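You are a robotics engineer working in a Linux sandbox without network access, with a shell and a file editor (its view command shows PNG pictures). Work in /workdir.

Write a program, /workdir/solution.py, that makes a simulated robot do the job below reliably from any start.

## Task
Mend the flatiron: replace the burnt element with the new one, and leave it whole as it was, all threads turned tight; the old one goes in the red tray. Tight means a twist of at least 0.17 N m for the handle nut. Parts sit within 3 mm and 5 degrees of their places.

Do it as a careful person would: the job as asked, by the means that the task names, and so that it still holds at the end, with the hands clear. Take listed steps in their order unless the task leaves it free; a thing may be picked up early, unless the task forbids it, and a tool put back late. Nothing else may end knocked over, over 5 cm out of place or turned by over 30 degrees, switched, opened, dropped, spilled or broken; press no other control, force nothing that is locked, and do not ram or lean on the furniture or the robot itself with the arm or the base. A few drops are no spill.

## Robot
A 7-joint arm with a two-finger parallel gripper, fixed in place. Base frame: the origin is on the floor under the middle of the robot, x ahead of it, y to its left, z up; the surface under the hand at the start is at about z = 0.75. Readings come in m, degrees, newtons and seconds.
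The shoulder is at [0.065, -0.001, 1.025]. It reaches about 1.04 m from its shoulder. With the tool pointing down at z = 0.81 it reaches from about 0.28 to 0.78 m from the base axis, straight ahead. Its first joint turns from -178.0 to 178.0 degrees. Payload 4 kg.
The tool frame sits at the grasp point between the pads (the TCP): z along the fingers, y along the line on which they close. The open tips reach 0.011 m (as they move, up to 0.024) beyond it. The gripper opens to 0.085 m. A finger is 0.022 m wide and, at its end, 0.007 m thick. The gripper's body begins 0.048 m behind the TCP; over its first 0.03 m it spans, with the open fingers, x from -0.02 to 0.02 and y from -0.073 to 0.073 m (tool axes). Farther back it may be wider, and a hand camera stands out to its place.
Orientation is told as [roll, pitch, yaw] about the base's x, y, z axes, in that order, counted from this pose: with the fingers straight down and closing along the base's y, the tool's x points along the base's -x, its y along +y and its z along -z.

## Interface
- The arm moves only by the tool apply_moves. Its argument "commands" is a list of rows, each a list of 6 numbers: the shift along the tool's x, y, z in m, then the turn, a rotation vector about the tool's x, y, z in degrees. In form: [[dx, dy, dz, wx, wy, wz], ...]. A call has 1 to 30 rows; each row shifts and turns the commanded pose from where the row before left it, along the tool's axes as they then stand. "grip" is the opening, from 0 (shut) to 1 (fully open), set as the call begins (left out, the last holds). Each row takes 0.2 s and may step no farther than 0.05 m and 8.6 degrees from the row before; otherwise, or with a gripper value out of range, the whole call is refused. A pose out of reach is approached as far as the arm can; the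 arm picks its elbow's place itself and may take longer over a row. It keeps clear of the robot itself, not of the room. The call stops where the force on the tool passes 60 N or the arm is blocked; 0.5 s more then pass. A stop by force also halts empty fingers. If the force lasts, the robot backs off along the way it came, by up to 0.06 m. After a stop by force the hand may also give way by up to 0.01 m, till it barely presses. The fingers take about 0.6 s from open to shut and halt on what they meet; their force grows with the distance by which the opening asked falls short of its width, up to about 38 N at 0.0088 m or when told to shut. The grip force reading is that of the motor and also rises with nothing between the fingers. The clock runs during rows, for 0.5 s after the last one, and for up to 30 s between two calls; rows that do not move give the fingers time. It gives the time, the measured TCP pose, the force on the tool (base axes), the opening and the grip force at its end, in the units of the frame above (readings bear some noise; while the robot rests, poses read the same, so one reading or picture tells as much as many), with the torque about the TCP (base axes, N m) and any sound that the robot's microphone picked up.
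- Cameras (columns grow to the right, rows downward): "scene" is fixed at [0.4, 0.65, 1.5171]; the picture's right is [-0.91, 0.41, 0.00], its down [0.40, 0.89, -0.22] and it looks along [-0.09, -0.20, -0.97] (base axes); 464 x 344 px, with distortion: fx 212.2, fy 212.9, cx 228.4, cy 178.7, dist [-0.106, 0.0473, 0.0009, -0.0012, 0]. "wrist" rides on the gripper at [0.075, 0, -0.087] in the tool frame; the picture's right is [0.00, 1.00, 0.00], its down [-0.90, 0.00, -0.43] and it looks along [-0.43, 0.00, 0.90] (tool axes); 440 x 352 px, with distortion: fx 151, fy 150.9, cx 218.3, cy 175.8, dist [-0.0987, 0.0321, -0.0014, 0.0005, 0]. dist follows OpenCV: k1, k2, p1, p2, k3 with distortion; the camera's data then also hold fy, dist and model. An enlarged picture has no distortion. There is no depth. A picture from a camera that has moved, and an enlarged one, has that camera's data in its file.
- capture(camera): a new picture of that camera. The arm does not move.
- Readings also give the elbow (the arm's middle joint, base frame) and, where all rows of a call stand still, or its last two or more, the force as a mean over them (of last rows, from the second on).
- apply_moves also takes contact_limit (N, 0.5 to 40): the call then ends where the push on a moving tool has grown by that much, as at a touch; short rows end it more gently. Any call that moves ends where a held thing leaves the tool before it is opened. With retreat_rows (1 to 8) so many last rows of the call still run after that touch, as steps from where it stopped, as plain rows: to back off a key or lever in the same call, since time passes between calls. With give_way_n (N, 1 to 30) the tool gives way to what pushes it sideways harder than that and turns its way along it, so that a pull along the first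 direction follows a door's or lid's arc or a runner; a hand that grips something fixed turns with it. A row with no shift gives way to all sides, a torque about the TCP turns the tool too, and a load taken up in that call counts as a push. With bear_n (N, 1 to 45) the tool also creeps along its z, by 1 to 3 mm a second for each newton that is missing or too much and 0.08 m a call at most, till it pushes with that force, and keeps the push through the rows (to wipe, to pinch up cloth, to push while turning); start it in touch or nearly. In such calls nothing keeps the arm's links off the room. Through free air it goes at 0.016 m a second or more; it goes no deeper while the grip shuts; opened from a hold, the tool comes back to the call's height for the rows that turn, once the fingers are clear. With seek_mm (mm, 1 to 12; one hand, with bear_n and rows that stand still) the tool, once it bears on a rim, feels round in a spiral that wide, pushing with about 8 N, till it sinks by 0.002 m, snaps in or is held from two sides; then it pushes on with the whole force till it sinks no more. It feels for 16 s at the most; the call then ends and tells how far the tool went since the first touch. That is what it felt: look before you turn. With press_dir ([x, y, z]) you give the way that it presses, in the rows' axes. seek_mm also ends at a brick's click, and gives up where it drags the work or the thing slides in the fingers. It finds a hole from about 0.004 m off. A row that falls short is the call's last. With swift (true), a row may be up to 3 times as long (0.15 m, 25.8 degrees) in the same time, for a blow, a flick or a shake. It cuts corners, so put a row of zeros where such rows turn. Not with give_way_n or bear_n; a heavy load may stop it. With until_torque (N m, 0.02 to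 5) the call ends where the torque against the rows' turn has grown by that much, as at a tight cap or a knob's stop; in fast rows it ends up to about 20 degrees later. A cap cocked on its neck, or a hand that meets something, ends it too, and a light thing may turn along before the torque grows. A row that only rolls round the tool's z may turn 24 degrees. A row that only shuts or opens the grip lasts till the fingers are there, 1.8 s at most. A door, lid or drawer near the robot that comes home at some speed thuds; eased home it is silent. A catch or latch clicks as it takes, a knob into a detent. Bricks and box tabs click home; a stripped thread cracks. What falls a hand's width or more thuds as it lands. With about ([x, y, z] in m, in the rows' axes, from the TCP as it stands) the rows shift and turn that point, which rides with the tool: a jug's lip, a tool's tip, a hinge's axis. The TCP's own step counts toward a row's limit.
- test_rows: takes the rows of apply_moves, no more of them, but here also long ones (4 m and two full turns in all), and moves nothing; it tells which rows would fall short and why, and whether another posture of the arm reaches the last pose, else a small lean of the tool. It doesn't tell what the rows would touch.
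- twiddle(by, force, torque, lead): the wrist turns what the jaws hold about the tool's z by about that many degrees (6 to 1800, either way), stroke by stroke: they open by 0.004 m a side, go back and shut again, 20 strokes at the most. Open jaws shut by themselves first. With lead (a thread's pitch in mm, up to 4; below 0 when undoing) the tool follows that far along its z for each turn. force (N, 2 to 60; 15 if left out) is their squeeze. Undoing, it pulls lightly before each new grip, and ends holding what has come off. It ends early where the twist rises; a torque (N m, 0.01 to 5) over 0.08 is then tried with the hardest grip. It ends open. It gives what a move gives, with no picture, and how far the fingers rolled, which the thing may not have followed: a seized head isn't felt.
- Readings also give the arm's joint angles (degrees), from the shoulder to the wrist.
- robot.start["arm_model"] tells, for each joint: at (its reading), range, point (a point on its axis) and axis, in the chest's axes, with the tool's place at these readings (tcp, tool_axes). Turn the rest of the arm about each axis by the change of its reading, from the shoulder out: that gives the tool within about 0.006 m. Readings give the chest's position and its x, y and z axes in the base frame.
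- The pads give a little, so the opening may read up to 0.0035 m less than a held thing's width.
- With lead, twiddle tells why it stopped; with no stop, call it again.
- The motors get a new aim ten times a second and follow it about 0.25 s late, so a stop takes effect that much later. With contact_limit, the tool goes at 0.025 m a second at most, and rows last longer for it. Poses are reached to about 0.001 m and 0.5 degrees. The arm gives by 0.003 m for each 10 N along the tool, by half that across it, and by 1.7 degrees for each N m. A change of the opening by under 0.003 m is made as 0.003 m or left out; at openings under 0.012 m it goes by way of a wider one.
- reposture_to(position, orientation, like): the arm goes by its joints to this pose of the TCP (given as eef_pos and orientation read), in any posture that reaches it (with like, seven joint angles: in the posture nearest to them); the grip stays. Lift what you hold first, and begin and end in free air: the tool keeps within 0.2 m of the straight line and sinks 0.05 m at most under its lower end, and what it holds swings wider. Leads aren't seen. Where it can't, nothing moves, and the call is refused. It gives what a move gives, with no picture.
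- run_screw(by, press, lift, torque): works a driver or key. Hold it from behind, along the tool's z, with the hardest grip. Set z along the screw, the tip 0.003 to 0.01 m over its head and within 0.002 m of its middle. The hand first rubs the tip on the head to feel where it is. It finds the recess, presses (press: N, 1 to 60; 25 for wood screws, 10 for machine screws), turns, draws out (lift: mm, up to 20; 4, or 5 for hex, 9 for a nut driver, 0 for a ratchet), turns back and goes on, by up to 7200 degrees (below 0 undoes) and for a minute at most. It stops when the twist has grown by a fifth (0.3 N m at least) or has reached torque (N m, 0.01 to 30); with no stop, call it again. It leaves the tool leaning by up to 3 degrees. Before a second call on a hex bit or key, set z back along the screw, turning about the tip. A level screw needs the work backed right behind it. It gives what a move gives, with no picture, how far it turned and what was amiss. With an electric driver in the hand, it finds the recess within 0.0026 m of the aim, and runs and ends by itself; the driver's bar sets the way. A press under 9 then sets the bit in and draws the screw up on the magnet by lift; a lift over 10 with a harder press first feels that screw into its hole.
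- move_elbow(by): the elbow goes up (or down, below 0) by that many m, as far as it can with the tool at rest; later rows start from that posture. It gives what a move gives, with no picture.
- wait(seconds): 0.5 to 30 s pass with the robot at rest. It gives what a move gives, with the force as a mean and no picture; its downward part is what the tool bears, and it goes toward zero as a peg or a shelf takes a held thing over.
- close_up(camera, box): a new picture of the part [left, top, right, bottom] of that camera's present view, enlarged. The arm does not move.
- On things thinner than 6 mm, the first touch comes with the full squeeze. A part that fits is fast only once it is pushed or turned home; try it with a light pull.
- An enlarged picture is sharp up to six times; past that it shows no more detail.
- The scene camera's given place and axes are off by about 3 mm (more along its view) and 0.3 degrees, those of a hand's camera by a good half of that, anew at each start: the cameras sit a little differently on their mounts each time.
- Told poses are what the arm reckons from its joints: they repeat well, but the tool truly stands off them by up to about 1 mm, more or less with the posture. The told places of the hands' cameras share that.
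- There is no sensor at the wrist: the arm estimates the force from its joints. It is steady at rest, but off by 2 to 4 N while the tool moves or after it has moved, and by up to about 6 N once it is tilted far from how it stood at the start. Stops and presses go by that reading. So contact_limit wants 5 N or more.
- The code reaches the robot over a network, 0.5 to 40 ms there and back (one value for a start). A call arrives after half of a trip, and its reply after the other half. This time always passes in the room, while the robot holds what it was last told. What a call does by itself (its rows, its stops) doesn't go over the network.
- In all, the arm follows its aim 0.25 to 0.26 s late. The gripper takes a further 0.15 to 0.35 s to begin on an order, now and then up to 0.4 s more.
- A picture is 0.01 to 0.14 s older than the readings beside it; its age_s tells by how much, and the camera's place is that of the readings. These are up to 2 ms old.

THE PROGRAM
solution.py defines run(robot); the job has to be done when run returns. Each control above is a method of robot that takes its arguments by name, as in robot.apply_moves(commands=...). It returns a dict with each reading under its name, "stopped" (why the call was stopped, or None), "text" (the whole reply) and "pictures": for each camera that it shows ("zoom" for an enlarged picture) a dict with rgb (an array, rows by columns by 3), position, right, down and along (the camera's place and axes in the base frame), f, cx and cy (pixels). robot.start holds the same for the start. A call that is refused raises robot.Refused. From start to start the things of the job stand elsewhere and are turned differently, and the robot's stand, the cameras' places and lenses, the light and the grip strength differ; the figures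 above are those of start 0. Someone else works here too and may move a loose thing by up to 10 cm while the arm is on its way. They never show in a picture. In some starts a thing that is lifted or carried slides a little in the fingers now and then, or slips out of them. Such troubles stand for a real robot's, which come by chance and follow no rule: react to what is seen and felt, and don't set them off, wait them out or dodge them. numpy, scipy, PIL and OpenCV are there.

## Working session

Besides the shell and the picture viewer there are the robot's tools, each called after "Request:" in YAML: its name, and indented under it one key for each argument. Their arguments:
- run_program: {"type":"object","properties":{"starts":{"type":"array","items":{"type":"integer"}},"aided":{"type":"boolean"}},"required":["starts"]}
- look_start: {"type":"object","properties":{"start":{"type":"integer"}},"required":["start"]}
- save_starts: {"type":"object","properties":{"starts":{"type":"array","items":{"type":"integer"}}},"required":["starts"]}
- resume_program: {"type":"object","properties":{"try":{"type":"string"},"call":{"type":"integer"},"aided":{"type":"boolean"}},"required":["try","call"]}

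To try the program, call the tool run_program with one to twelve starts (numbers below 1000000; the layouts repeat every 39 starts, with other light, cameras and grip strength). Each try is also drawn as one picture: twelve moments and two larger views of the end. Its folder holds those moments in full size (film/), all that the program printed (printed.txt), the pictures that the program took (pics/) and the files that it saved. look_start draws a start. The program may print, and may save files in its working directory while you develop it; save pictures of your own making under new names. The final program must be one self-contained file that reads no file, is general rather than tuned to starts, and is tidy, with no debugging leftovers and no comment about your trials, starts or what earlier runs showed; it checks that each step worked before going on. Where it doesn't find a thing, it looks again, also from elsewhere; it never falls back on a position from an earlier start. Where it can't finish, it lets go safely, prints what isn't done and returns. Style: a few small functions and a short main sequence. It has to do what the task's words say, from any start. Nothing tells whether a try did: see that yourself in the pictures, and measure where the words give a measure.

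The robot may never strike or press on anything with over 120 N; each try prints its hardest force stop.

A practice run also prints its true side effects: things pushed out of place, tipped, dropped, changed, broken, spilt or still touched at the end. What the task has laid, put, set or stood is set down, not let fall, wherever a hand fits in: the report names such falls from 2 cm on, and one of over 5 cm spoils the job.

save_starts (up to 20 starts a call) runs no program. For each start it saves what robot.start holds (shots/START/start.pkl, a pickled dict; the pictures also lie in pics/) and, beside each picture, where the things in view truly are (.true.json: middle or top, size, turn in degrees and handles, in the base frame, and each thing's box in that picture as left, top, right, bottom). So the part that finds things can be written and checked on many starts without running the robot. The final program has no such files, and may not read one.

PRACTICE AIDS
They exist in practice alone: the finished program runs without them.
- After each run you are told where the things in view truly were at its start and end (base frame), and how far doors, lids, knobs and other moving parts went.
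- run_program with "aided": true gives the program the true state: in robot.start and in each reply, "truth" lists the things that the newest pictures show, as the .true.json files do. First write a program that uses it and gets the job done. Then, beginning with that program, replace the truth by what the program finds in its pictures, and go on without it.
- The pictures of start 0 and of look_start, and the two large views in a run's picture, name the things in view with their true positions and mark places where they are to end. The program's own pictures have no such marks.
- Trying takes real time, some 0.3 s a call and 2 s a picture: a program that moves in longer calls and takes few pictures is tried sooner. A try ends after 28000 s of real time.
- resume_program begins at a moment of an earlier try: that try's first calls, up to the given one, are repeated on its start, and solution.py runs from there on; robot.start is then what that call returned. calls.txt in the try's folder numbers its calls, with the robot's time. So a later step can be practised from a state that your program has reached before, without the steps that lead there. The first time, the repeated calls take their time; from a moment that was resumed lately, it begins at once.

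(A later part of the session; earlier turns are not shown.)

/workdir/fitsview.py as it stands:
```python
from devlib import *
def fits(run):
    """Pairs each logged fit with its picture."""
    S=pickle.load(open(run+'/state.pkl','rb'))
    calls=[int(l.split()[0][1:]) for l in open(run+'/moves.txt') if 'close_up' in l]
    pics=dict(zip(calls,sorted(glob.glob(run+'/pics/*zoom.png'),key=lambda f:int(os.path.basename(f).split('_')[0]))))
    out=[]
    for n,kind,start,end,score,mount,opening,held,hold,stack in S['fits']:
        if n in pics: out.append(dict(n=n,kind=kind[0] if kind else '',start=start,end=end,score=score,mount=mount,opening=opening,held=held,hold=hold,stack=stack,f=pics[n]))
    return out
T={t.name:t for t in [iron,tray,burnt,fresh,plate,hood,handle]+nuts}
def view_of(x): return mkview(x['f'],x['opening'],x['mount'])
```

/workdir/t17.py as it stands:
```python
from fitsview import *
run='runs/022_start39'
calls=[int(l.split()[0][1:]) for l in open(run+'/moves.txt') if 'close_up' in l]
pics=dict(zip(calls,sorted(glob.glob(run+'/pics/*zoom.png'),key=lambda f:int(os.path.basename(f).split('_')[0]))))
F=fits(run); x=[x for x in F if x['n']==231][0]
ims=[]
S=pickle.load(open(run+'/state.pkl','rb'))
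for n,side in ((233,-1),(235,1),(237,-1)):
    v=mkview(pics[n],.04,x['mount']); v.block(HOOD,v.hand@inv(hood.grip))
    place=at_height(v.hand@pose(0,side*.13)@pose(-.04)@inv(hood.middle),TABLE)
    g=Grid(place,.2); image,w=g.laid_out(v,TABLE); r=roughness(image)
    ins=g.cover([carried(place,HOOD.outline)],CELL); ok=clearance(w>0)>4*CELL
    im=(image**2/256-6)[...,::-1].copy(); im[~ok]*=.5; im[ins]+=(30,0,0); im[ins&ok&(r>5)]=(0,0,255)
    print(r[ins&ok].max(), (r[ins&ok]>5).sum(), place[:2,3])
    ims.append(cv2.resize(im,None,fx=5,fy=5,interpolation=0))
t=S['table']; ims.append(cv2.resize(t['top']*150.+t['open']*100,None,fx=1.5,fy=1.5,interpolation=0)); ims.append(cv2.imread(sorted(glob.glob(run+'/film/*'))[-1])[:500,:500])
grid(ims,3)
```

View /workdir/view/a.png

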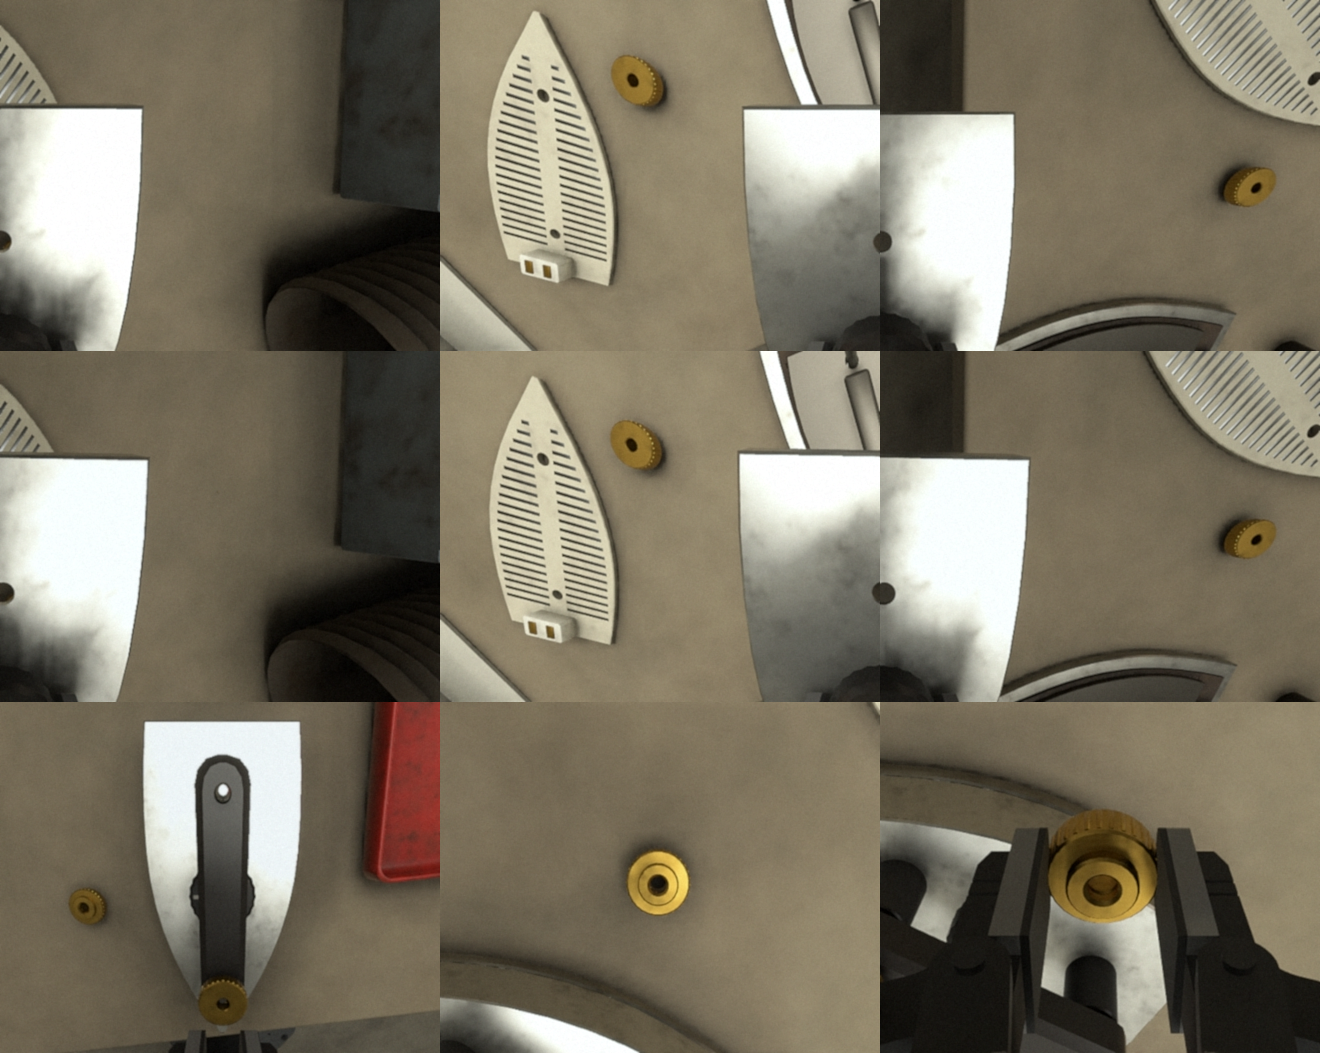

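```bash
cd /workdir && sed -i 's/((233,-1),(235,1),(237,-1))/((233,1),(235,-1),(237,1))/' t17.py && python3 t17.py
```

```text
6.315835 7 [0.37036568 0.57118074]
61.908333 116 [0.26672291 0.41824215]
38.126125 34 [0.21915022 0.37868597]
```

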